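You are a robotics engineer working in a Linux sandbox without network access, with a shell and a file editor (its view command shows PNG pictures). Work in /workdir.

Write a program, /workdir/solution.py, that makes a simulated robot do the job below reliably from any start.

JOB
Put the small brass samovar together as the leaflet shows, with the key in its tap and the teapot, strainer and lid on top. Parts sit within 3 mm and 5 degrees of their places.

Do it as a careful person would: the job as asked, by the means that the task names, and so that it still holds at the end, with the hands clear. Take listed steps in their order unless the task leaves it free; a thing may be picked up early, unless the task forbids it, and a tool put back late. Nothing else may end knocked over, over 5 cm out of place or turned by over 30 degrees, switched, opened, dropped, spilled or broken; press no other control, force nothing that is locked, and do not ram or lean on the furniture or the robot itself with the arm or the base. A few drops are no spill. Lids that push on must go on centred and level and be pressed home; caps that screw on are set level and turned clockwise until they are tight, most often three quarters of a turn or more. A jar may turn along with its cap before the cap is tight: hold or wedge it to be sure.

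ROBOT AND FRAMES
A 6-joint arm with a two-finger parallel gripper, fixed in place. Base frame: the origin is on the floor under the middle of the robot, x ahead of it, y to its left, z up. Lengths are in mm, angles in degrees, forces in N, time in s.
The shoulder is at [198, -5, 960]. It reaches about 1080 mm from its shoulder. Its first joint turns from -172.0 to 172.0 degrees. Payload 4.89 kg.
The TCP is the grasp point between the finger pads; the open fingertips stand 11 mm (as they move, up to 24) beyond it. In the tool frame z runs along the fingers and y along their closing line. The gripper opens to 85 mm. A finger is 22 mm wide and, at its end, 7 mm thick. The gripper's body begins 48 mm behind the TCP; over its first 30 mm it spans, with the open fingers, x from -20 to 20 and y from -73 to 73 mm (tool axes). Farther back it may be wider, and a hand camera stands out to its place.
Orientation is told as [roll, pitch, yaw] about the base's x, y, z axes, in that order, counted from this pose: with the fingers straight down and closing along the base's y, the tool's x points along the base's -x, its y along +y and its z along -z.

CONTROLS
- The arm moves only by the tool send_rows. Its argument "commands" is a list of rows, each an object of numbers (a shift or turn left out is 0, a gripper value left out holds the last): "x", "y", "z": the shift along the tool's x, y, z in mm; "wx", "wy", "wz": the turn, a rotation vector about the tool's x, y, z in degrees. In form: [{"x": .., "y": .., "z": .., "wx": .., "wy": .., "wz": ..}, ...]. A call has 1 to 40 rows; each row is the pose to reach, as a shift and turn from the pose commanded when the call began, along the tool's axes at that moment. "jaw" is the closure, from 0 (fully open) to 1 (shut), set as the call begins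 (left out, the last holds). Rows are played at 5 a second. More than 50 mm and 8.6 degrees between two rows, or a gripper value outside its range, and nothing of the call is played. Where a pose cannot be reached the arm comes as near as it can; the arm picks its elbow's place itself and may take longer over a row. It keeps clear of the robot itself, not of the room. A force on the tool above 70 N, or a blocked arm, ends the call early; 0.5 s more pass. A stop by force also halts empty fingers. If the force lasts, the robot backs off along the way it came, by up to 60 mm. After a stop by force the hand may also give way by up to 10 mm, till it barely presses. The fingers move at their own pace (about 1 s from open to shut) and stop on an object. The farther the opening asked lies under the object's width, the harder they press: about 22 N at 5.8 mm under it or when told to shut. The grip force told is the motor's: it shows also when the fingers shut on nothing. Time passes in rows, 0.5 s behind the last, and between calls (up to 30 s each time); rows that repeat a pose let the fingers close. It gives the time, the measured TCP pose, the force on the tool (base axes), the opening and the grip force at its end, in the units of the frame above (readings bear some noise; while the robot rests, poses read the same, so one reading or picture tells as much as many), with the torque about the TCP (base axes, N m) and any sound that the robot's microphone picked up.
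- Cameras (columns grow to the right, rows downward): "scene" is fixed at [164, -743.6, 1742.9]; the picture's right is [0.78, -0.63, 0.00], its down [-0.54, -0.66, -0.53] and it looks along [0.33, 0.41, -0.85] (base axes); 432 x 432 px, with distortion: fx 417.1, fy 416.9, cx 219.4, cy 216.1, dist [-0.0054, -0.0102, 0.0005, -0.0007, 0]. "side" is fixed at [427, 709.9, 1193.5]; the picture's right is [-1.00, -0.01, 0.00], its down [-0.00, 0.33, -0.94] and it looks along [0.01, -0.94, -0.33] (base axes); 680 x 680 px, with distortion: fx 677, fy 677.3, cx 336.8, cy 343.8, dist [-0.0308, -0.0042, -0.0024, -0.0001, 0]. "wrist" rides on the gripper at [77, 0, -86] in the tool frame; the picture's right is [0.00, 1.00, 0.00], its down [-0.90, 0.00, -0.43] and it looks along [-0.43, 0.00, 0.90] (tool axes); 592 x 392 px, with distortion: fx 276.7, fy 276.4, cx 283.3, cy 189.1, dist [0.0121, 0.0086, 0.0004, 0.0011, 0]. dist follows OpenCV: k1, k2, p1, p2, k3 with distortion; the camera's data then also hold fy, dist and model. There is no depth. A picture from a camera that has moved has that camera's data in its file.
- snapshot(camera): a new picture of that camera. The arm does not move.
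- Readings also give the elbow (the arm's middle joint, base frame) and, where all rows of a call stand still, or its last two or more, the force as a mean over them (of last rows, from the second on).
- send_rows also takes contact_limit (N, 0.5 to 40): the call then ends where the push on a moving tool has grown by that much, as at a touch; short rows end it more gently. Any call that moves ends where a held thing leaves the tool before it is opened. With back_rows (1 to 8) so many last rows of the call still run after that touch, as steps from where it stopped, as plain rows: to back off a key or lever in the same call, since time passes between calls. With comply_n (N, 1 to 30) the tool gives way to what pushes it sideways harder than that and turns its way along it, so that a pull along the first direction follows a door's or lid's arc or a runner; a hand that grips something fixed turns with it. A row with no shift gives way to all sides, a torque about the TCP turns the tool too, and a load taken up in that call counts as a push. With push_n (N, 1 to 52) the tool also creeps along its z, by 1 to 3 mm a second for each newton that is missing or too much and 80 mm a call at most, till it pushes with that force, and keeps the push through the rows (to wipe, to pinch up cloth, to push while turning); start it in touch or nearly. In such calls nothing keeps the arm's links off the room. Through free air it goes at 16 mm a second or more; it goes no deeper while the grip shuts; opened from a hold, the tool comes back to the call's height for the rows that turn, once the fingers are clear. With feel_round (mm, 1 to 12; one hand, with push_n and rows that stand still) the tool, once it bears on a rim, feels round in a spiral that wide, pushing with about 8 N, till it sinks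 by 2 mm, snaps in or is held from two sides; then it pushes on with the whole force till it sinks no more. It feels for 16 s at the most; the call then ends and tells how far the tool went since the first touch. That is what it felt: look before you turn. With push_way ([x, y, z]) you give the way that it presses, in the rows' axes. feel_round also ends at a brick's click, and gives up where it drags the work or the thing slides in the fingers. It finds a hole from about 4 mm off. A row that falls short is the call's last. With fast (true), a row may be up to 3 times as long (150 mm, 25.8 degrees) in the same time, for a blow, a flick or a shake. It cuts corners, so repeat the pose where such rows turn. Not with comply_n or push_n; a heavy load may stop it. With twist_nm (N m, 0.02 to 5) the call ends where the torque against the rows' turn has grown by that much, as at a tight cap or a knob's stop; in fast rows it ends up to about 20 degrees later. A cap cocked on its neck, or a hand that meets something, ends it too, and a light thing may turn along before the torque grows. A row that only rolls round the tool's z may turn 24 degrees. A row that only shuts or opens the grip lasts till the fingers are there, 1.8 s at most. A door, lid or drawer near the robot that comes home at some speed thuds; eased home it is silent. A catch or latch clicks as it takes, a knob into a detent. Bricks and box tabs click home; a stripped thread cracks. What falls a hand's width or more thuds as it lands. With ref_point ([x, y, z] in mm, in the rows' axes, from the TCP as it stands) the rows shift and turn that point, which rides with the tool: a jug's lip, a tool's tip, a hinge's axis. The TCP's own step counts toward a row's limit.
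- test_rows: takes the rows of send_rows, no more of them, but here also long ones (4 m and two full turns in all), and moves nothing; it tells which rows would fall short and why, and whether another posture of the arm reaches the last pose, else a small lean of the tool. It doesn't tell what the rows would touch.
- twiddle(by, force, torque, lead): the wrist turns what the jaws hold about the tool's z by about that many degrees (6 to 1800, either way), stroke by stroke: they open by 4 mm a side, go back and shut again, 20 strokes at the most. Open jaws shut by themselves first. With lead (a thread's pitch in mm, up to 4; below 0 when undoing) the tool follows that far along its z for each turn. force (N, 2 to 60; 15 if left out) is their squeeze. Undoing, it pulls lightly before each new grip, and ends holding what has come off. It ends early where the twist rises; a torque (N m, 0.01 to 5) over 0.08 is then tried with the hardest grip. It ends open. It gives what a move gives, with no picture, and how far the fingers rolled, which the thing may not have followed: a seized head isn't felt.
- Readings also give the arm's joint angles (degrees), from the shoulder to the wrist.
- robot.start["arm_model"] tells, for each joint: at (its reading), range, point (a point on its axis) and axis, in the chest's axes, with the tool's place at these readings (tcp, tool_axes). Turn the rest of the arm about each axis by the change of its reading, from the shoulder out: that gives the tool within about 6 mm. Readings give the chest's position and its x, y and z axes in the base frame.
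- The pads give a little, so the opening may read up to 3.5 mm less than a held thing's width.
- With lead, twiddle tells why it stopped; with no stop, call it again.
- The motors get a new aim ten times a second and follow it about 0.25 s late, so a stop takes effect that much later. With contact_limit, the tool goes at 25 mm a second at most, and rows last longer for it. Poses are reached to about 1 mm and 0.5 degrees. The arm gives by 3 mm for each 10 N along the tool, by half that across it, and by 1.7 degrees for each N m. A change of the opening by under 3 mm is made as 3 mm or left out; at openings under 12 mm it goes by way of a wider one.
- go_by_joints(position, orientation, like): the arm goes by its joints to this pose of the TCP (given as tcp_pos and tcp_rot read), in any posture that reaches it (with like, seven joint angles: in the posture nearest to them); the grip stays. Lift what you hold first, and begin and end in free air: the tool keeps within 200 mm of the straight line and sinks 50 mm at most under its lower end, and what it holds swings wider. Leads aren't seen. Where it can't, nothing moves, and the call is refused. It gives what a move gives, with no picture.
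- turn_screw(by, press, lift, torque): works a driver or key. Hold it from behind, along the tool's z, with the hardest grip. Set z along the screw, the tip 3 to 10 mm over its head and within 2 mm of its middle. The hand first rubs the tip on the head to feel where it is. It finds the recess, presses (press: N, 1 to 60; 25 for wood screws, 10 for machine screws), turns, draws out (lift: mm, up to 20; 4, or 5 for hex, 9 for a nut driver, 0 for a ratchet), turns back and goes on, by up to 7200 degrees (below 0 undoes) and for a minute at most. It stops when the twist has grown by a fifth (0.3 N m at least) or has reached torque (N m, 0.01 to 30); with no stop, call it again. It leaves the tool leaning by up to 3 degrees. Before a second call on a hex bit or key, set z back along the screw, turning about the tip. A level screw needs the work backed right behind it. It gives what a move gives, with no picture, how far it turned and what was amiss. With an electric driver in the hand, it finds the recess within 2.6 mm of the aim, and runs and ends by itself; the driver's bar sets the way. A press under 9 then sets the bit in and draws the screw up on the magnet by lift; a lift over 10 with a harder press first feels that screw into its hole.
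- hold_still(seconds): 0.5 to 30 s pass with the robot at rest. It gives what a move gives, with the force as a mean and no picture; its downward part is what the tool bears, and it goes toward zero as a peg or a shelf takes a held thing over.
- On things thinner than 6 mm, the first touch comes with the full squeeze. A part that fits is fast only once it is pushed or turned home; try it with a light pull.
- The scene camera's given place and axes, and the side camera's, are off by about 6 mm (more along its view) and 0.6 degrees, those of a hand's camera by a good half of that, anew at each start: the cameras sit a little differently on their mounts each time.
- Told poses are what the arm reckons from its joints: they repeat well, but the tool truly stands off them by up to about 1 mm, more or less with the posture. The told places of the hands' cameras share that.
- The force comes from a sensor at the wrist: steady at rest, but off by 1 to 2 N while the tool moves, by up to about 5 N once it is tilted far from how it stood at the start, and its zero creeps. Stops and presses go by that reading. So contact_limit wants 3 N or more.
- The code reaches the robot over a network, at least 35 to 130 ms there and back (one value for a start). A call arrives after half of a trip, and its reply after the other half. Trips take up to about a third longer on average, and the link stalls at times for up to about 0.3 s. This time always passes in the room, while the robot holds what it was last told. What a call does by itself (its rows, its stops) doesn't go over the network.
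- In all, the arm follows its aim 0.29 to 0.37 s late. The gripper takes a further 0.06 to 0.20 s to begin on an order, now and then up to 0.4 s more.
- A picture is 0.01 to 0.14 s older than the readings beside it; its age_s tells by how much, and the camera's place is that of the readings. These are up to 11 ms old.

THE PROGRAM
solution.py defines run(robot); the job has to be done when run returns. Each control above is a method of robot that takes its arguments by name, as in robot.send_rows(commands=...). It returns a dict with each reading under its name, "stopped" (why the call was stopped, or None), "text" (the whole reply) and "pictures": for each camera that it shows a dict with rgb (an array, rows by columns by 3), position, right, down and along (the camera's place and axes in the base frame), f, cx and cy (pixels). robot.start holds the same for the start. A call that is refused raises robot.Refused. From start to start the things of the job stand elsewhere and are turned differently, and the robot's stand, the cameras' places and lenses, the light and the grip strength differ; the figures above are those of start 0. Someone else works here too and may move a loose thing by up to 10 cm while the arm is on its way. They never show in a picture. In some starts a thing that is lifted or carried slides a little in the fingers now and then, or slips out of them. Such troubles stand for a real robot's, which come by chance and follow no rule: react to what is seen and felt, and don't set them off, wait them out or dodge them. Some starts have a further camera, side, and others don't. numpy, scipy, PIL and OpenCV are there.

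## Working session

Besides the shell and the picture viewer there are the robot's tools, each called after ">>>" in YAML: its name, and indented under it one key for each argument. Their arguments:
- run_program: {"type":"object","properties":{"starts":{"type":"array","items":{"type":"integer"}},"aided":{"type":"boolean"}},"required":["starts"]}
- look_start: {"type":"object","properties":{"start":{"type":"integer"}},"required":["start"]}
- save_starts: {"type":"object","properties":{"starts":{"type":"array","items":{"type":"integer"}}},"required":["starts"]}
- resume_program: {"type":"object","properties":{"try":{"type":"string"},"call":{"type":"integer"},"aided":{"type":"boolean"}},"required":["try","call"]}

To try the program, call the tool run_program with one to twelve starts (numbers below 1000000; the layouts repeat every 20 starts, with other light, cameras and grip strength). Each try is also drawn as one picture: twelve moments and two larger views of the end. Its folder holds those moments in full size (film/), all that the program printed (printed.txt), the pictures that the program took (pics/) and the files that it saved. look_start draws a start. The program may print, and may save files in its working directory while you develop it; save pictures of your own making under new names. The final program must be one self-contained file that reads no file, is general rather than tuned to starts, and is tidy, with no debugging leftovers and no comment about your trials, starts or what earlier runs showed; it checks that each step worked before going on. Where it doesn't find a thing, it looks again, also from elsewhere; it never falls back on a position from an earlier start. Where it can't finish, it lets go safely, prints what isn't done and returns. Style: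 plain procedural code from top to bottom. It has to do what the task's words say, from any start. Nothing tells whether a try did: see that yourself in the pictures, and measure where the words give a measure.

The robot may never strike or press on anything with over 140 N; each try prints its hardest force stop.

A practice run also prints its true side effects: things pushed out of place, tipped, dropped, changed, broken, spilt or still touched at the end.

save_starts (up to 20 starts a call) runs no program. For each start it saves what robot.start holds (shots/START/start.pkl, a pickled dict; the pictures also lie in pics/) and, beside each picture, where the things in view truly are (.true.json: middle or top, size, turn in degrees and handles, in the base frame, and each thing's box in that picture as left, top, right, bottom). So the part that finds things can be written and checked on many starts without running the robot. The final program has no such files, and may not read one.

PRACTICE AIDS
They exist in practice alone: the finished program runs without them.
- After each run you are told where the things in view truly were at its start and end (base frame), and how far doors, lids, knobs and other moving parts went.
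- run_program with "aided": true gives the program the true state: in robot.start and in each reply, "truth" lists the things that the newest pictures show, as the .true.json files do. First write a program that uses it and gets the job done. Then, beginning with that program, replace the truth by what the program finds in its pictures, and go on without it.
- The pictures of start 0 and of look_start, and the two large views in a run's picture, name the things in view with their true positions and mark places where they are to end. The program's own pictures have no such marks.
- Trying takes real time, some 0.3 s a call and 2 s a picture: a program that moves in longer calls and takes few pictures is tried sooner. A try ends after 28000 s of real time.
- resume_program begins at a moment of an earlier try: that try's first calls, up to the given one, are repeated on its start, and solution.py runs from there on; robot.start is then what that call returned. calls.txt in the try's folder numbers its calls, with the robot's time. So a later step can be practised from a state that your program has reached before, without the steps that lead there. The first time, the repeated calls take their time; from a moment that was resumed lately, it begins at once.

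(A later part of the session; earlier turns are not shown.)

```bash
cd /workdir && sed -n 850,1280p solution.py
```

```text
        needed = min(margin, *(gap + 0.1 * max(0, np.linalg.norm(pose[:3, 3] - end) - 90) for end, gap in ends))
        return (shortest < arm_posture(pose, s["shoulder"])[0] < 810
                and clearance(s, tree, pose, opening, load) >= needed)

    for margin in (22, 12, 5) if load is None else (16, 9, 4):
        for level in levels:
            first, last = ([frame(pose[:3, :3], (*pose[:2, 3], level))] * bool(level > pose[2, 3] + 5)
                           for pose in (start, goal))
            inner = [shift(*corner - hub(s, pose), level - pose[2, 3]) @ pose for pose, corner in zip(turning, corners)]
            goals = [within_reach(s, pose) for pose in first + inner + last] + [goal]
            if all(passes(pose, margin) for a, b in zip([start] + goals, goals) for pose in leg(s, a, b, 22, 12)):
                return goals
    return []


def travel(s, goal, opening):
    """Takes the empty hand to the goal on a clear way."""
    goals = route(s, obstacles(s), goal, max(s["opening"], opening))
    if not goals:
        raise GiveUp("there is no clear way for the hand")
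    stopped = move(s, *goals, opening=opening)
    if stopped:
        raise Halt(f"the arm met something on its way ({stopped})")


def ways_across(s, tree, ends):
    """For each end, the cost and the corners of a way that keeps the load off other things and the table's edge."""
    grid, things = plane_points(WORK_AREA, 0, 10)[..., :2], tree.data
    reach = np.percentile(np.hypot(*(apply(s["tool"], held_points(s))[:, :2] - hub(s, s["tool"])).T), 95)
    tall = np.vstack([things[things[:, 2] > s["table"] + 85, :2], (0, 0)])
    gap = np.minimum(cKDTree(things[:, :2]).query(grid)[0] - reach, cKDTree(tall).query(grid)[0] - 80)
    edge = np.array([[inside_cloth(s, cell) for cell in row] for row in grid])
    strain = np.abs(np.linalg.norm(grid - s["shoulder"][:2], axis=2) - 570)
    toll = 1 + sum(np.maximum(0, excess) ** 2 for excess in ((40 - gap) / 12, (100 - edge) / 22, (strain - 230) / 15))
    nodes = np.vstack([hub(s, s["tool"]), *ends, grid[::5, ::5][toll[::5, ::5] < 8]])
    steps = nodes[None] - nodes[:, None]
    lines = nodes[:, None, None] + np.linspace(0, 1, 40)[:, None] * steps[:, :, None]
    cells = np.clip(np.round((lines - WORK_AREA[0]) / 10).astype(int), 0, np.array(toll.shape) - 1)
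    costs, before = dijkstra(toll[cells[..., 0], cells[..., 1]].mean(2) * np.linalg.norm(steps, axis=2) + 70,
                             indices=0, return_predecessors=True)
    ways = []
    for end in range(1, len(ends) + 1):
        corners, node = [], before[end]
        while node > 0:
            corners, node = [nodes[node], *corners], before[node]
        ways.append((costs[end], corners))
    return ways


def climbs(s, tree, goal):
    """Ways to a high goal that begin low beside it, one from each side that has room."""
    load, ways = held_points(s), []
    rise = apply(goal, load)[:, 2].min() - s["table"] - CARRY_HEIGHT
    for outward in [apply(turn(UP, bearing), X) for bearing in range(0, 360, 30)] if rise > 25 else []:
        for radius in range(60, 241, 20):
            way = [shift(radius * outward - rise * UP) @ goal, shift(radius * outward) @ goal, goal]
            poses = [way[0], *leg(s, *way[:2], 25), *leg(s, *way[1:], 25)[:-2]]
            if all(reachable(s, pose) and clearance(s, tree, pose, s["opening"], load) > 22 for pose in poses):
                ways.append(way)
                break
    return ways


def way_for_load(s, goal):
    """Way points for the held part: low and around other things, with a climb only next to a high goal."""
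    tree, load = obstacles(s), held_points(s)

    def exposure(poses):
        """How much harm a slip could do on a way: more from high up and near the table's edge."""
        harm = np.array([(max(apply(pose, load)[:, 2].min() - s["table"], 0) / CARRY_HEIGHT) ** 1.3
                         * (1 + max(0, 170 - inside_cloth(s, hub(s, pose))) / 50) for pose in poses])
        return np.linalg.norm(np.diff([pose[:3, 3] for pose in poses], axis=0), axis=1) @ (harm[1:] + harm[:-1]) / 2

    tails = climbs(s, tree, goal) or [[goal]]
    choices = zip(ways_across(s, tree, [hub(s, tail[0]) for tail in tails]), tails)
    choices = sorted(choices, key=lambda choice: choice[0][0] + 0.25 * exposure(choice[1]))
    ways = [(route(s, tree, tail[0], s["opening"], corners), tail[1:])
            for (_, corners), tail in choices[:3] + [((0, []), [goal])]]
    ways = [first + rest for first, rest in ways if first]
    if not ways:
        raise GiveUp(f"there is no clear way for the {s['held'][0]}")
    risks = [exposure([s["tool"], *way]) for way in ways]
    return next(way for way, risk in zip(ways, risks) if risk <= 1.4 * min(risks))


def lift_clear(s, height):
    """Lifts the held part a little, and draws it aside if there is no room above it."""
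    tree, load = obstacles(s), held_points(s)

    def gap(offset):
        tool = shift(offset) @ s["tool"]
        return min(tree.query(apply(tool, load))[0].min(), clearance(s, tree, tool, s["opening"]))

    way = [height * UP]
    if min(gap((height + more) * UP) for more in (0, 30, 60)) < 6:
        sides = [apply(turn(UP, bearing), X) for bearing in range(0, 360, 30)]
        side = max(sides, key=lambda side: sum(gap(12 * UP + far * side) / far for far in (10, 25, 45, 70)))
        way = [12 * UP, 12 * UP + 70 * side, height * UP + 70 * side]
    move(s, *[shift(offset) @ s["tool"] for offset in way], pace=8)


def aimed(s, target, distance, roll, lean):
    """The tool pose, leaning outward, that has the target in the middle of the picture."""
    outward = unit((target - s["shoulder"]) * [1, 1, 0])
    way = np.sin(np.radians(lean)) * outward - np.cos(np.radians(lean)) * UP
    tool = shift(target)
    for _ in range(3):
        tool = tool_pose(s, tool[:3, 3], way, roll)
        tool[:3, 3] += target - apply(tool @ s["mount"], (0, 0, distance))
    return tool


def viewpoint(s, target, distance, rolls, lean=0, suits=lambda tool: True):
    """A clear, reachable pose to look at a target from, as near as may be to the first roll and the lean."""
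    tree = obstacles(s)
    choices = [(more / 3 + 1.2 * abs(other - lean) + 5 * k, distance + more, roll, other)
               for k, roll in enumerate(rolls) for more in (0, 30, 70, 130, 200)
               for other in {lean, 0, 12, 24, 36, 46}]
    for _, *choice in sorted(choices):
        tool = aimed(s, target, *choice)
        if reachable(s, tool) and clearance(s, tree, tool, 85) > 16 and suits(tool):
            return tool
    raise GiveUp("no place to look from")


def look_from(s, tool):
    travel(s, tool, 85)
    return snapshot(s)


# ---------------------------------------------------------------- where the parts belong

# In the leaflet's order: the part below, the seat on it, and how deep the part sinks in or over it.
SEATS = {
    "grate": ("foot", (0, 0, 36), 10),
    "boiler": ("grate", (0, 0, 26), 8),
    "key": ("boiler", (0, -80, 25), 16.5),
    "boiler lid": ("boiler", (0, 0, 98), 22),
    "crown": ("boiler lid", (0, 0, 27), 15),
    "teapot": ("crown", (0, 0, 27), 9),
    "strainer": ("teapot", (0, 0, 30), 34),
    "teapot lid": ("strainer", (0, 0, 29), 7),
}


def seat_of(s, name):
    """Where a part belongs: level, on the part below, and turned like the boiler."""
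    below, place, _ = SEATS[name]
    yaw = heading(s["poses"]["boiler"][:3, 0]) if "boiler" in s["seated"] else 0
    return shift(apply(s["poses"][below], place)) @ turn(UP, yaw)


def hover(name):
    """The shift to where a part hangs free over its seat; the boiler lid's skirt has to clear the chimney."""
    return shift((SEATS[name][2] + (48 if name == "boiler lid" else 30)) * UP)


def over_seat(s, name, pose):
    if name not in SEATS:
        return False
    offset = (pose - seat_of(s, name))[:3, 3]
    return np.hypot(*offset[:2]) < 45 and offset[2] > -12


def seat_error(s, name):
    """How far a part is off its seat: mm sideways, mm in height, degrees of lean and of turn."""
    seat, pose, half_depth = seat_of(s, name), s["poses"][name], SEATS[name][2] / 2 * UP
    keyed = name in PERIOD and name != "boiler"
    yaw = wrap(heading(pose[:3, 0]) - heading(seat[:3, 0]), PERIOD[name]) if keyed else 0
    offset = apply(pose, half_depth) - apply(seat, half_depth)
    return np.array([np.hypot(*offset[:2]), abs(offset[2]), angle(pose[:3, 2], UP), abs(yaw)])


# ---------------------------------------------------------------- looking

SURVEY = [(500, 250), (500, -40), (500, -330), (500, -620), (770, -620), (770, -330), (770, -40), (770, 250)]
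ROLLS = np.arange(-150, 151, 25)


def survey(s, roll=0):
    """Pictures of the whole table, taken from above the height of the leaflet."""
    spots = SURVEY if s["tool"][1, 3] > -200 else [SURVEY[k] for k in (3, 2, 1, 0, 7, 6, 5, 4)]
    move(s, within_reach(s, shift(0, 0, max(0, s["table"] + 325 - s["tool"][2, 3])) @ s["tool"]))
    return [look_from(s, viewpoint(s, np.array([x, y, s["table"]]), 455, [roll])) for x, y in spots]


def wide_views(s, target):
    return [look_from(s, viewpoint(s, target, 400, rolls)) for rolls in ((-50, -25, -75), (50, 25, 75))]


def close_views(s, name, pose):
    """Two close pictures of a part, from different sides."""
    shape = SHAPES[name]
    target, distance = apply(pose, 0.75 * shape["height"] * UP), 135 + 0.75 * shape["radius"]
    roll, views = arm_posture(s["tool"], s["shoulder"])[1], []

    def shows(tool):
        view = dict(s["view"], tool=tool, opening=85)
        counts = [len(visible_edges(view, s["mount"], name, pose, known)[0]) for known in (others(s, name), [])]
        return counts[0] > (0.3 if over_seat(s, name, pose) else 0.65) * counts[1]

    for apart in (0, 100):
        rolls = sorted(ROLLS, key=lambda r: abs(abs(r - roll) - apart) + 0.1 * abs(r))
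        views.append(look_from(s, viewpoint(s, target, distance, rolls, suits=shows)))
        roll = arm_posture(s["tool"], s["shoulder"])[1]
    return [clues(s, view, []) for view in views]


def matched(name, matches):
    return matches.min() > (0.33 if name == "key" else 0.42)


def settle_on_seat(s, views, name, pose):
    """Like settle, for a part that is in its seat or lies askew on it."""
    seat = shift(seat_of(s, name)[:3, 3]) @ turn(UP, heading(pose[:3, 0]))
    fits = [refine(s, views, name, [seat, pose, shift(4 * UP) @ seat], (2, 3))]
    if name in s["fallen"] or not matched(name, fits[0][1] - 0.1):
        poses = [leaning for z in range(0, 30, 5) for lean, count in ((0, 1), (12, 8), (24, 12))
                 for leaning in leaned(shift(z * UP) @ seat, SHAPES[name]["height"] / 2, lean, count)]
        found = search(s, softened(views, seat[:3, 3], 1.1), name, poses, 20, 2)
        fits.append(refine(s, views, name, [pose for _, pose in found[:5]], (5, 8)))
    for floor in seat[2, 3] - s["table"] + np.array([SEATS[name][2], -8]):
        if name in s["fallen"] - {"key"} and not any(matched(name, fit[1] - 0.1) for fit in fits):
            fits.append(refine(s, views, name, tumbled_poses(s, views, name, seat[:3, 3], 24, floor), (5, 8)))
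    return max(fits, key=lambda fit: fit[1].sum() + 0.15 * (fit is fits[0]))


def candidates(s, name):
    """Poses that a part may have: the last known, then what wider and wider looks show."""
    if name in s["poses"]:
        last = s["poses"][name]
        if name not in s["lost"] or over_seat(s, name, last):
            yield last
        views = wide_views(s, np.r_[last[:2, 3], s["table"]])
        yield from [pose for score, pose in detect(s, views, name)[:2] if score > 0.06]
    for roll in (0, 60):
        yield from [pose for score, pose in detect(s, survey(s, roll), name)[:3] if score > 0.05]
        s["fallen"] |= {name} & set(SEATS)


def locate(s, name):
    """Finds a part, on the table or on its seat, and measures its pose from close by. Returns the pictures."""
    for pose in candidates(s, name):
        for _ in range(2):
            s["poses"][name] = pose
            views = close_views(s, name, pose)
            if over_seat(s, name, pose):
                pose, matches = settle_on_seat(s, views, name, pose)
                found = matched(name, matches - 0.1 * (name in s["fallen"]))
            else:
                pose, matches = settle(s, views, name, pose, 14)
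                found = (matched(name, matches) and not collides(s, name, pose)
                         and (name not in s["fallen"] or search(s, views, name, [pose], 0, 1)[0][0] > 0.15))
            if found:
                s["poses"][name] = pose
                s["lost"].discard(name)
                return views
            if matches.max() < 0.42:
                break
    raise GiveUp(f"the {name} was not found")


def remeasure(s, name, views, known):
    """Corrects the pose of a part of the samovar a little. Returns False if it doesn't show where it was."""
    pose, matches, _ = fit_pose(views, s["mount"], name, s["poses"][name], (0.5, 0.5, 0.05, 0.05, 0.05, 0.3), known)
    if np.all(matches > 0.42):
        s["poses"][name] = pose
    return not np.all(matches < 0.26)


def find_samovar(s):
    """Finds the samovar again after it has shifted, by its highest part. Parts that are gone count as loose."""
    if not s["seated"]:
        locate(s, "foot")
        return
    name = [part for part in SEATS if part in s["seated"] and part != "key"][-1]
    before = s["poses"][name]
    views = softened([clues(s, view, []) for view in wide_views(s, middle(name, before))], before[:3, 3], 2)
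    move_samovar(s, search(s, views, name, [before], 110, 4)[0][1] @ inverse(before))
    views = close_views(s, name, s["poses"][name])
    pose, matches = refine(s, views, name, [s["poses"][name]], (4, 4, 1, 1, 1, 10))
    if matched(name, matches - 0.08 * (name != "boiler")):
        change = pose @ inverse(s["poses"][name])
        yaw = wrap(heading(change[:3, 0]), PERIOD[name]) if name in PERIOD else 0
        move_samovar(s, shift(*pose[:2, 3], 0) @ turn(UP, yaw) @ shift(*-s["poses"][name][:2, 3], 0))
        return
    if name == "boiler":
        s["seated"] &= {"grate"}
        raise Halt("the boiler no longer stands on the grate")
    move_samovar(s, before @ inverse(s["poses"][name]))
    s["seated"].discard(name)
    s["fallen"].add(name)
    del s["poses"][name]
    find_samovar(s)


def move_samovar(s, change):
    for part in s["seated"] | {"foot"}:
        s["poses"][part] = change @ s["poses"][part]


def calibrate(s):
    """Finds how the camera truly sits on the hand, from pictures of the foot taken from all sides."""
    reaches = (18, 10, 7, 5, 4, 3, 2, 2, 1.5, 1.5)
    for pose in candidates(s, "foot"):
        s["poses"]["foot"], views = pose, []
        for roll, lean in ((0, 0), (-115, 0), (115, 0), (0, 28), (0, -22)):
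            tool = viewpoint(s, apply(pose, 30 * UP), 195, [roll, 0.8 * roll], lean)
            views.append(look_from(s, tool))
            if not fit_pose(views[-1:], s["mount"], "foot", pose, (15, 2), others(s, "foot"), reaches)[1][0] > 0.4:
                break
        else:
            pose, matches, mount = fit_pose(views, s["mount"], "foot", pose, (15, 15, 5, 0.3, 0.3, 0.3),
                                            others(s, "foot"), reaches, free_mount=True)
            if matched("foot", matches):
                s["poses"]["foot"] = pose
                s.update(mount=mount, table=pose[2, 3])
                return
    raise GiveUp("the foot was not found")


def take_stock(s):
    """Finds all things on the table, and calibrates the camera on the way."""
    views = survey(s)
    s["cloth"] = cloth_colour(s, views)
    s["bare cloth"] = bare_cloth(s, views)
    if len(s["bare cloth"]) < 500:
        raise GiveUp("the hand camera's pictures don't show the table")
    s["cloth outline"] = cv2.convexHull(np.float32(s["bare cloth"][:, :2]))
    score, pose = detect_leaflet(s, views)
    if score < 0.07:
        score, pose = detect_leaflet(s, views + survey(s, 60))
    if score > 0.025:
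        s["poses"]["leaflet"] = pose
    for name in ("boiler", "foot"):
        s["poses"].update({name: pose for score, pose in detect(s, views, name)[:1] if score > 0.1})
    calibrate(s)
    foot = s["poses"].pop("foot")  # the survey shows the foot where it stood at that time
    for name in ("boiler", "foot", "boiler lid", "teapot", "crown", "grate", "strainer", "teapot lid", "holder", "key"):
        least = 0.05 if name == "key" else 0.17
        s["poses"].update({name: pose for score, pose in detect(s, views, name)[:1] if score > least})
    s["poses"]["foot"] = foot


# ---------------------------------------------------------------- choosing grips and places

# Where a part can be held, best first: width, the point between the pads, how far the fingertips may
# pass that point, and the closing directions. Deep holds keep a part that slides a little.
ALL_ROUND, CROSSWISE = range(0, 180, 15), (90, 75, 105)
HOLDS = {
    "grate": [(56, (0, 0, 24), 15, ALL_ROUND), (56, (0, 0, 2), 15, ALL_ROUND)],
    "boiler": [(35, (0, 0, 129), 20, ALL_ROUND), (57, (0, 0, 2), 15, ALL_ROUND)],
    "key": [(30, (0, 0, 32.5), 18, (0,)), (5, (0, 0, 37), 12, (90,))],
    "boiler lid": [(14, (42, 0, 30), 10, CROSSWISE), (14, (-42, 0, 30), 10, CROSSWISE)],
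    "crown": [(59, (0, 0, 34.5), 20, ALL_ROUND), (47, (0, 0, 2), 15, ALL_ROUND)],
    "teapot": [(79, (0, 0, 31), 18, CROSSWISE), (49, (0, 0, 4), 9, (0, 15, 165)), (48, (0, 0, 60), 9, ALL_ROUND)],
    "strainer": [(49, (0, 0, 35), 12, ALL_ROUND), (40, (0, 0, 10), 15, ALL_ROUND)],
    "teapot lid": [(14, (0, 0, 26), 9, ALL_ROUND), (50, (0, 0, 8), 12, ALL_ROUND)],
}
# The axis about which a part tips, its tilt when it lies, and a tilt from which it drops back onto its base.
TIPPING = {"grate": (Y, 90, 30), "boiler": (X, 90, 10), "key": (X, 100, 0), "boiler lid": (Y, 90, 40),
           "crown": (Y, 76, 25), "teapot": (X, 70, 15), "strainer": (Y, 81, 20), "teapot lid": (Y, 131, 45)}


def grip_frame(hold, closing, lean, slant, aside, depth):
    """The tool's pose in the part's frame. It leans about the closing line, and slants across it."""
    return (shift(hold[1]) @ turn(UP, closing - 90) @ turn(X, slant) @ turn(Y, 180 + lean)
            @ shift(aside, 0, depth - tip_reach(hold[0])))


def approach(name, grip, width):
    """How far the hand stands back from a grip for its fingertips to clear the part."""
    points = apply(inverse(grip), SHAPES[name]["cloud"])
    return tip_reach(width) - points[np.abs(points[:, 0]) < 30, 2].min() + 18


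def clear_of_part(name, grip, width):
    """Whether the hand gets into a grip without touching the part."""
    shape = SHAPES[name]
    points = apply(inverse(grip), np.vstack([shape["skin"][:, :3], shape["circles"][:, :3]]))
    points = points[points[:, 2] < 30]
    return all(box_gap(points + back * UP, hand_boxes(min(width + more, 85))) > 0.8
               for back, more in ((1, 4.5), (0, 14), (20, 8), (40, 8)))


def stand_off(name, grip, width):
    """How far a held part stays over its seat: the fingertips stop the strainer on the teapot's rim."""
    return np.clip(34.5 - apply(grip, tip_reach(width) * UP)[2], 0, 16) if name == "strainer" else 0


def room(s, tree, tools, opening):
    """The least gap that the hand has in any of the poses; none where one is out of reach."""
    if not all(reachable(s, tool) for tool in tools):
        return -np.inf
    return min(clearance(s, tree, tool, opening) for tool in tools)


def tightness(gap):
    return np.inf if gap < 1.5 else 4 * max(0, 9 - gap) + 0.3 * max(0, 25 - gap)


def awkwardness(s, tool):
    return 0.03 * abs(arm_posture(tool, s["shoulder"])[1]) + 25 * abs(tool[2, 1]) + 0.5 * angle(tool[:3, 2], -UP)


def times_tried(s, tool, within):
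    return sum(np.linalg.norm((tool - tried)[:3, 3]) < within and angle(tool[:3, 2], tried[:3, 2]) < 12
               for tried in s["tried"])


def best_place(s, tree, name, places, grip, width, floor=0.9):
    """Of the poses for a part, the one that suits a hand with this grip best, as (cost, pose)."""
    best = np.inf, None
    for place in places:
        tool = shift(stand_off(name, grip, width) * UP) @ place @ grip
        if tool[2, 2] < -0.35 and lowest(place @ grip, hand_boxes(width)) > s["table"] + floor:
            cost = awkwardness(s, tool)
            if cost < best[0]:
                way = [tool, hover(name) @ tool, tool @ shift(-approach(name, grip, width) * UP)]
                cost += tightness(room(s, tree, way, min(width + 9, 85)))
            best = min(best, (cost, place), key=lambda choice: choice[0])
    return best


def grip_choices(s, name):
    """All grips that come from above, cheapest first, as (cost, the part's pose, arguments of grip_frame)."""
    choices, floor, upright = [], bottom(name, s["poses"][name]), s["poses"][name][2, 2] > 0.8
    slants = (0,) if name != "key" else (0, -9, 9) if upright else (0, -9, 9, -20, 20)
    asides = (0,) if upright else (0, -8.5, 8.5) if name == "key" else (0, -6, 6)
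    for rank, hold in enumerate(HOLDS[name]):
        boxes, depths = hand_boxes(hold[0]), hold[2] - np.array([0, 1, 2.5, 5, 8, 10, 12, 15])
```

```bash
cd /workdir && sed -n 1280,1701p solution.py
```

```text
        boxes, depths = hand_boxes(hold[0]), hold[2] - np.array([0, 1, 2.5, 5, 8, 10, 12, 15])
        for k, closing in enumerate(np.r_[hold[3], np.add(hold[3], 180)]):
            pose = s["poses"][name]
            if name not in PERIOD:
                pose, closing = pose @ turn(UP, closing), 90
            for lean, slant, aside in product(range(-180, 180, 5), slants, asides):
                tool = pose @ grip_frame(hold, closing, lean, slant, aside, 0)
                if tool[2, 2] < -0.35 and abs(tool[2, 1]) < 0.45:
                    hidden = apply(inverse(tool), middle(name, pose))[0] < -30
                    cost = (awkwardness(s, tool) + 0.4 * abs(lean) + abs(slant) + abs(aside) + 15 * hidden
                            + 40 * rank * (name != "boiler lid") + 2 * (k % len(hold[3])) * (len(hold[3]) == 3))
                    deepest = np.floor(2 * (lowest(tool, boxes) - floor - 1) / -tool[2, 2]) / 2
                    choices += [(cost + 4 * (hold[2] - depth) + 5 * max(0, 7 - depth), pose,
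                                 (hold, closing, lean, slant, aside, depth))
                                for depth in np.unique(np.minimum(depths, deepest)) if depth >= 2]
    return sorted(choices, key=lambda choice: choice[0])


def plan_grip(s, name, places):
    """The best grip that suits both the part where it is and one of the places for it, or None."""
    tree, placings, best = obstacles(s, [name]), {}, dict(cost=np.inf)
    for cost, pose, choice in grip_choices(s, name):
        if cost >= best["cost"]:
            break
        grip, width = grip_frame(*choice), choice[0][0]
        cost += 30 * (lowest(pose @ grip, hand_boxes(width)) < s["table"] + BOARD + 1)
        cost += 80 * times_tried(s, pose @ grip, 5)
        if cost + placings.get(choice, 0) >= best["cost"] or room(s, tree, [pose @ grip], width + 4) < 1.5:
            continue
        if choice not in placings:
            clear = clear_of_part(name, grip, width)
            placings[choice] = best_place(s, tree, name, places, grip, width)[0] if clear else np.inf
        cost += placings[choice]
        if cost < best["cost"]:
            way = [pose @ grip @ shift(-back * UP) for back in np.linspace(0, approach(name, grip, width), 3)]
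            extra, opening = min((tightness(room(s, tree, way, opening)) + width + 14 - opening, opening)
                                 for opening in (min(width + 14, 85), min(width + 8, 85)))
            if cost + extra < best["cost"]:
                best = dict(cost=cost + extra, pose=pose, grip=grip, hold=choice[0], depth=choice[-1], opening=opening)
    return best if best["cost"] < np.inf else None


def choose_tap_heading(s):
    """Points the tap where the key can be put in and the boiler is least in the way."""
    tree, seat = obstacles(s, ["boiler", "grate"]), seat_of(s, "boiler")[:3, 3]
    loose = [pose[:2, 3] for name, pose in s["poses"].items() if name in SEATS and name not in ("grate", "boiler")]
    toward_robot = heading(s["shoulder"] - seat)

    def cost(tap):
        boiler = shift(seat) @ turn(UP, tap + 90)
        cloud = apply(boiler, SHAPES["boiler"]["cloud"])
        hand = boiler @ shift(SEATS["key"][1]) @ turn(UP, -90) @ turn(X, 180) @ shift(0, 0, -37)
        crowding = sum(max(0, 85 - np.linalg.norm(cloud[:, :2] - spot, axis=1).min()) for spot in loose)
        return (tightness(tree.query(cloud)[0].min() - 3) + tightness(room(s, tree, spun(hand, (-14, 14)), 50))
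                + crowding + 0.05 * abs(wrap(tap - toward_robot)))

    s["tap heading"] = min(range(0, 360, 10), key=cost)


def seat_choices(s, name):
    seat = seat_of(s, name)
    if name == "boiler":
        return [shift(seat[:3, 3]) @ turn(UP, s["tap heading"] + 90)]
    return spun(seat, range(0, 360, PERIOD.get(name, 20)))


def table_choices(s, name, near, turns):
    """Poses for a part, turned from upright as given, at a few free spots on the bare cloth."""
    radius = max(SHAPES[name]["radius"], SHAPES[name]["height"] / 2)
    cells = s["bare cloth"][s["bare cloth"][:, 2] > min(radius, 45) + 5, :2]
    gaps = cKDTree(obstacles(s, [name]).data[:, :2]).query(cells)[0] - radius
    strain = np.abs(np.linalg.norm(cells - s["shoulder"][:2], axis=1) - 540)
    costs = (np.linalg.norm(cells - near[:2], axis=1) + 5 * np.maximum(0, 70 - gaps) + 3 * np.maximum(0, strain - 100)
             + 5 * np.array([max(0, 110 - inside_cloth(s, cell)) for cell in cells]))
    spots = []
    for cell in cells[gaps > 15][np.argsort(costs[gaps > 15])]:
        if len(spots) < 3 and all(np.linalg.norm(cell - spot) > 90 for spot in spots):
            spots.append(cell)
    poses = [laid_down(s, name, turn(UP, yaw) @ turned, spot)
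             for spot in spots for turned in turns for yaw in range(0, 360, 30)]
    return [pose for pose in poses if pose[:2, 2] @ unit((s["shoulder"] - pose[:3, 3])[:2]) < 0.3]  # top end outward


def plan_move(s, name):
    """A grip and the places that it leads to: the seat, else the table, there as nearly upright as may be."""
    pose, (axis, lying, leaning) = s["poses"][name], TIPPING[name]
    tilt = angle(pose[:3, 2], UP)
    stages = [None] * bool(tilt < 37 or name == "key") + [[np.eye(4)]]
    stages += [[turn(axis, less), turn(axis, -less)] for less in (leaning, lying) if 0 < less < tilt - 25]
    stages += [[pose]] * bool(tilt >= 37)
    for turns in stages:
        places = seat_choices(s, name) if turns is None else table_choices(s, name, pose[:3, 3], turns)
        if turns and turns[0] is pose:
            places = [place for place in places if np.linalg.norm(pose_error(place, pose) * [1, 1, 1, 80, 80, 80]) > 60]
        plan = plan_grip(s, name, places)
        if plan:
            return dict(plan, places=places, direct=turns is None)
    return None


def plan_push(s, name):
    """Poses in which the shut fingers come down beside a part and draw it to where there is more room."""
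    tree, pose, choices = obstacles(s, [name]), s["poses"][name], []
    cloud, centre = apply(pose, SHAPES[name]["cloud"]), middle(name, pose)
    part, floor = cKDTree(cloud), max(cloud[:, 2].min(), s["table"]) + 2.5 + 0.15 * np.ptp(cloud[:, 2])
    tools = [tool_pose(s, centre, apply(turn(UP, side) @ turn(X, lean), -UP), roll) @ shift(-tip_reach(0) * UP)
             for lean in (0, 20, 40, 54) for side in range(0, 360 if lean else 1, 45) for roll in ROLLS]
    tools = [shift((floor - lowest(tool, hand_boxes(0))) * UP) @ tool for tool in tools if reachable(s, tool)]
    for bearing in range(0, 360, 30):
        way, across = turn(UP, bearing)[:3, :2].T
        gaps = [min(tree.query(cloud + far * way)[0].min(), 120) for far in (0, 15, 35, 60)]
        if min(gaps) < min(gaps[0], 8) - 0.5 or inside_cloth(s, centre + 60 * way) < 40:
            continue
        to_cloth = np.linalg.norm(s["bare cloth"][:, :2] - (centre + 60 * way)[:2], axis=1).min()
        for tool, aside in product(tools, (0, -9, 9)):
            tool = shift((((cloud - centre) @ way).min() - 20) * way + aside * across) @ tool
            cost = awkwardness(s, tool) + 80 * times_tried(s, tool, 15) + 4 * abs(aside) + to_cloth - gaps[-1]
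            choices.append((cost, way, tool))
    for _, way, tool in sorted(choices, key=lambda choice: choice[0]):
        poses = [tool @ shift(-(np.ptp(cloud[:, 2]) + 25) * UP), tool, shift(40 * way) @ tool, shift(72 * way) @ tool]
        if all(room(s, tree, [step], 0) > 2.5 for step in poses) and room(s, part, poses[:2], 0) > 2:
            return poses
    raise GiveUp(f"the hand has no room to get at the {name}")


# ---------------------------------------------------------------- the job

SAG = 45  # how much lower a part may hang once it has left its hold


def holds(s):
    return max(2.5, s["hold"][0] - 6) <= s["opening"] < s["hold"][0] + 3


def forget_held(s):
    """Notes that the held part has left the hand, and guesses where it came down."""
    name, pose = s["held"][0], s["tool"] @ s["held"][1]
    upright = turn(UP, heading(pose[:3, 0]))
    if over_seat(s, name, pose):
        s["poses"][name] = shift(seat_of(s, name)[:3, 3]) @ upright
    else:
        s["poses"][name] = laid_down(s, name, upright, middle(name, pose))
    s["held"] = None
    s["fallen"].add(name)
    s["lost"].add(name)
    s["doubted"].discard(name)
    if np.linalg.norm((pose - s["poses"]["foot"])[:2, 3]) < 200:
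        s["seated"].discard("key")  # it may have been hit


def doubt_hold(s, what):
    """Notes that the held part hangs in the fingers in an unknown way, and ends the step."""
    s["fallen"].add(s["held"][0])
    s.update(hold=(s["opening"], s["hold"][1]), sag=SAG)
    raise GiveUp(f"the {s['held'][0]} {what}")


def feel_hold(s):
    """Ends the step if the opening tells that the part has left the fingers, or was only just caught by them."""
    if not holds(s):
        name = s["held"][0]
        set_jaws(s, 0)
        if s["opening"] >= 2.5:
            doubt_hold(s, "slipped from its hold")
        forget_held(s)
        raise GiveUp(f"the {name} slipped out of the fingers")


def carry(s, goal):
    """Carries the held part to the goal. The hold is checked before the last leg, which may pass over the samovar."""
    way = way_for_load(s, goal)
    for goals in filter(None, (way[:-1], way[-1:])):
        stopped = move(s, *goals, pace=32)
        feel_hold(s)
        if stopped:
            doubt_hold(s, "was held up on its way")


def check_in_hand(s):
    """Looks how the held part sits in the fingers, and returns the picture."""
    name, held = s["held"]
    feel_hold(s)
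    view, about = snapshot(s), frame(held[:3, :3].T, s["hold"][1])

    def improved(fit, gain, slides, swings, give):
        poses = [shift(-slide * UP) @ s["tool"] @ held @ about @ swung @ inverse(about)
                 for slide in slides for swung in swings]
        slack = (0.4, 0.15, 2, 1 if name == "key" else 0.3, give, 1.2)
        other = best_fit([view], s["mount"], name, poses, slack, about=about)
        return other if other[1][0] > fit[1][0] + gain else fit

    swings = [turn(Y, swung) for swung in (range(-15, 16, 3) if name == "boiler lid" else (-6, 0, 6))]
    fit = improved((None, [-1]), 0, [0], [np.eye(4)], 0.4)
    fit = improved(fit, 0.02, (-8, -5, -2, 2, 4, 6, 8, 11), [np.eye(4)], 0.4)
    fit = improved(fit, 0.08, (0, 5), swings + [turn(X, -9), turn(X, 9)] * (name == "key"), 2)
    if not matched(name, fit[1]):
        fit = improved(fit, 0.08, (0, 6, 14), [turn(Y, swung) for swung in range(-90, 91, 6)], 2)
    if matched(name, fit[1] + 0.03):
        s["held"] = name, inverse(s["tool"]) @ fit[0]
    elif name not in s["fallen"]:
        doubt_hold(s, "has shifted in the hand")
    return view


def pick(s, name, views, plan):
    """Takes a part whose pose was just measured, and lifts it."""
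    grip, opening, width = plan["grip"], plan["opening"], plan["hold"][0]
    back = shift(-approach(name, grip, width) * UP)
    travel(s, plan["pose"] @ grip @ back, opening)
    views = views + [snapshot(s)]
    pose, matches = best_fit(views, s["mount"], name, [plan["pose"]], (1, 1), blockers=others(s, name))
    if not matched(name, matches + [0, 0, 0.08]):
        raise GiveUp(f"the {name} is no longer where it was")
    s["poses"][name], s["hold"] = pose, plan["hold"]
    move_exactly(s, pose @ grip @ back)
    touched = move(s, pose @ grip, pace=5, rest=1, contact_limit=5)
    growth = tip_reach(width) - tip_reach(opening)
    blocked = touched and apply(inverse(s["tool"]) @ pose, grip[:3, 3])[2] + growth > plan["depth"]
    if touched and not blocked:  # the fingertips have met a board, and they reach farther as they close
        move(s, s["tool"] @ shift(-(growth + 1) * UP))
    if not blocked:
        set_jaws(s, 0)
    if blocked or not holds(s):
        s["tried"].append(pose @ grip)
        set_jaws(s, opening)
        move(s, s["tool"] @ back, pace=10)
        raise GiveUp(f"the fingers did not get hold of the {name}")
    centred = inverse(s["tool"]) @ pose
    centred[1, 3] = inverse(grip)[1, 3]
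    s.update(held=(name, centred), sag=0)
    del s["poses"][name]
    lift_clear(s, 25 + SEATS[name][2] * (over_seat(s, name, pose) or name == "key" and pose[2, 3] > s["table"] + 5))
    check_in_hand(s)


def lower(s, tool, depth):
    """Lowers the held part to its place, feeling for a rim on the way. Returns how far it stays short."""
    free = np.array(s["reply"]["wrist_force"])
    move(s, shift((depth + 3) * UP) @ tool, pace=4, contact_limit=4)
    for height in (depth - 1.5, max(depth - 5, 3), 0):
        for _ in range(3):
            pace = 1 if s["tool"][2, 3] - tool[2, 3] < height + 8 else 2
            stopped = move(s, shift(height * UP) @ tool, pace=pace, rest=3, contact_limit=3)
            push = np.array(s["reply"]["wrist_force"]) - free
            if push[2] > 1.5 or not stopped:
                break
        if push[2] > 1.5 or np.linalg.norm(push) > 4:
            break
    return s["tool"][2, 3] - tool[2, 3]


def release(s):
    (name, held), width = s["held"], s["hold"][0]
    set_jaws(s, s["opening"] + 9)
    s["poses"][name], s["held"] = s["tool"] @ held, None
    move(s, s["tool"] @ shift(-approach(name, inverse(held), width) * UP), pace=8)


def put_down(s, places):
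    """Sets the held part down on the table, in the one of the poses that suits best."""
    name, grip = s["held"][0], inverse(s["held"][1])
    place = best_place(s, obstacles(s), name, places, grip, s["hold"][0], floor=-3)[1]
    if place is None:
        raise GiveUp(f"there is no place to set the {name} down")
    carry(s, shift((35 + s["sag"]) * UP) @ place @ grip)
    if not s["sag"]:
        check_in_hand(s)
    lower(s, place @ inverse(s["held"][1]), 6)
    release(s)
    if place[2, 2] > 0.99 and name != "key":
        s["fallen"].discard(name)
    else:
        s["fallen"].add(name)


def let_go(s):
    """Frees the hand safely: a part that is still held goes down on a free spot, turned as little as may be."""
    if s["held"]:
        name, pose = s["held"][0], s["tool"] @ s["held"][1]
        nearest = np.eye(4) if pose[2, 2] > 0.7 else pose
        try:
            if s["sag"]:
                move(s, within_reach(s, shift(s["sag"] * UP) @ s["tool"]), pace=10, contact_limit=8)
            put_down(s, table_choices(s, name, pose[:3, 3], [nearest]))
        except GiveUp:
            if s["held"]:
                drop = bottom(name, s["tool"] @ s["held"][1]) - s["table"]
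                move(s, shift(-drop * UP) @ s["tool"], pace=4, contact_limit=3)
                release(s)
        s["fallen"].add(name)


def push_aside(s, name):
    """Pushes a part that cannot be gripped where it lies a little way over the cloth."""
    above, beside, _, end = plan_push(s, name)
    s["tried"].append(beside)
    travel(s, above, 0)
    if move(s, beside, pace=5, contact_limit=4):
        move(s, shift(2 * UP) @ s["tool"])
    start = s["tool"]
    move(s, shift((end - beside)[:3, 3]) @ start, pace=5, contact_limit=8)
    s["poses"][name] = shift(0.8 * (s["tool"] - start)[:3, 3]) @ s["poses"][name]
    s["fallen"].add(name)
    s["lost"].add(name)
    move(s, s["tool"] @ inverse(beside) @ above, pace=10)


def overlook(s, tree, below, above):
    """A pose near the one above the seat, from which the part below shows well past the held part."""
    (name, held), load, choices = s["held"], held_points(s), []
    needed = min(12, clearance(s, tree, above, s["opening"], load) - 1)
    for radius, bearing in [(0, 0), *product((30, 55, 80, 105), range(0, 360, 45))]:
        *way, tool = [shift(share * radius * apply(turn(UP, bearing), X)) @ above for share in (0.35, 0.7, 1)]
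        if radius == 0 or reachable(s, tool) and all(clearance(s, tree, pose, s["opening"], load) > needed
                                                     for pose in (tool, *way)):
            view, blockers = dict(s["view"], tool=tool, opening=s["opening"]), others(s, below) + [(name, tool @ held)]
            shown = len(visible_edges(view, s["mount"], below, s["poses"][below], blockers)[0])
            choices.append((shown, 1.5 * radius + np.linalg.norm(hub(s, tool) - hub(s, s["tool"])), tool))
    enough = 0.55 * max(shown for shown, _, _ in choices)
    return min((choice for choice in choices if choice[0] >= enough), key=lambda choice: choice[1])[2]


def put_on(s):
    """Carries the held part to the samovar and sets it on its seat. Returns False if the samovar has moved."""
    name, width = s["held"][0], s["hold"][0]
    (below, _, depth), tree = SEATS[name], obstacles(s)

    def seated_tool(miss):
        """The part is set toward the samovar's axis, as far as its play allows, so that errors don't add up."""
        grip = inverse(s["held"][1])
        seat = best_place(s, tree, name, seats, grip, width)[1]
        if seat is None:
            raise GiveUp(f"the hand has no room to set the {name} on")
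        seats[:] = [seat]
        target = seat_of(s, name)[:3, 3]
        inward = (s["poses"]["foot"][:3, 3] - target) * [1, 1, 0] * (name != "key")
        target = target + miss + unit(inward) * min(np.linalg.norm(inward), 0.7) + (0.8 if name == "key" else 0.3) * UP
        return frame(seat[:3, :3], target) @ grip

    seats = seat_choices(s, name)
    for miss in (0 * X, 0 * X, 1.3 * X, -1.3 * X, 1.3 * Y, -1.3 * Y):
        carry(s, overlook(s, tree, below, hover(name) @ seated_tool(miss)))
        view = check_in_hand(s)
        in_place = remeasure(s, below, [view], others(s, below) + [(name, s["tool"] @ s["held"][1])])
        if not in_place and name not in s["doubted"]:
            s["doubted"].add(name)
            return False
        move(s, hover(name) @ seated_tool(miss), shift((depth + 8) * UP) @ seated_tool(miss), pace=15, spin=4)
        check_in_hand(s)
        tool = seated_tool(miss)
        move_exactly(s, shift((depth + 8) * UP) @ tool)
        short = lower(s, tool, depth) - stand_off(name, inverse(s["held"][1]), width)
        if short < (2.5 if name == "boiler lid" else min(depth, 9) - 3.5) and holds(s):
            release(s)
            s["fallen"].discard(name)
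            return True
        move(s, hover(name) @ tool, pace=6)
        check_in_hand(s)
    raise GiveUp(f"the {name} does not go into its seat")


def work_on(s, name):
    """Finds a part. Unless it sits in its place, takes it one step nearer to that."""
    views, below = locate(s, name), SEATS[name][0]
    if over_seat(s, name, s["poses"][name]):
        for part in {below, "boiler"} & (s["seated"] | {"foot"}):
            remeasure(s, part, views, others(s, part))
        if np.all(seat_error(s, name) < (2.5, 2, 3.5, 3.5)):
            s["seated"].add(name)
            s["fallen"].discard(name)
            return
    if name == "boiler":
        choose_tap_heading(s)
    plan = plan_move(s, name)
    if not plan:
        push_aside(s, name)
        raise GiveUp(f"the {name} lay where it could not be gripped")
    pick(s, name, views, plan)
    if not plan["direct"]:
        put_down(s, plan["places"])
    elif not put_on(s):
        let_go(s)
        find_samovar(s)


def assemble(s):
    """Puts the parts on in the leaflet's order. A step that goes wrong is begun afresh, a few times."""
    rounds, troubles = dict.fromkeys(SEATS, 0), []
    while len(s["seated"]) < len(SEATS):
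        name = next(part for part in SEATS if part not in s["seated"])
        if rounds[name] == 14 or len(troubles) > 3 and len(set(troubles[-4:])) == 1:
            raise GiveUp(f"the {name} could not be put on")
        try:
            work_on(s, name)
            troubles = []
        except (GiveUp, s["robot"].Refused) as trouble:
            print(f"Trying again: {trouble}.")
            troubles.append(str(trouble))
            let_go(s)
        rounds[name] += name not in s["seated"]


def run(robot):
    start = robot.start
    s = dict(
        robot=robot, offset=np.zeros(3), mount=TOLD_MOUNT, table=740.0,
        shoulder=np.add(start["arm_model"]["point"][0], start["chest position"]),
        poses={},  # of all known things that are not in the hand
        held=None, sag=0,  # name and pose, in the tool frame, of the part in the hand; how much lower it may hang
        seated=set(),  # parts that were seen to sit in their places
        fallen=set(),  # parts that may lie any way up
        lost=set(),  # parts whose place is only guessed
        doubted=set(),  # parts for which the samovar was sought anew
        tried=[])  # tool poses that did not lead to a grip
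    note(s, start)
    try:
        take_stock(s)
        assemble(s)
        print("The samovar is put together.")
    except (GiveUp, Halt, robot.Refused) as trouble:
        print(f"Stopped: {trouble}. Not put on: {', '.join(part for part in SEATS if part not in s['seated'])}.")
    move(s, within_reach(s, shift(80 * UP) @ s["tool"]))
```

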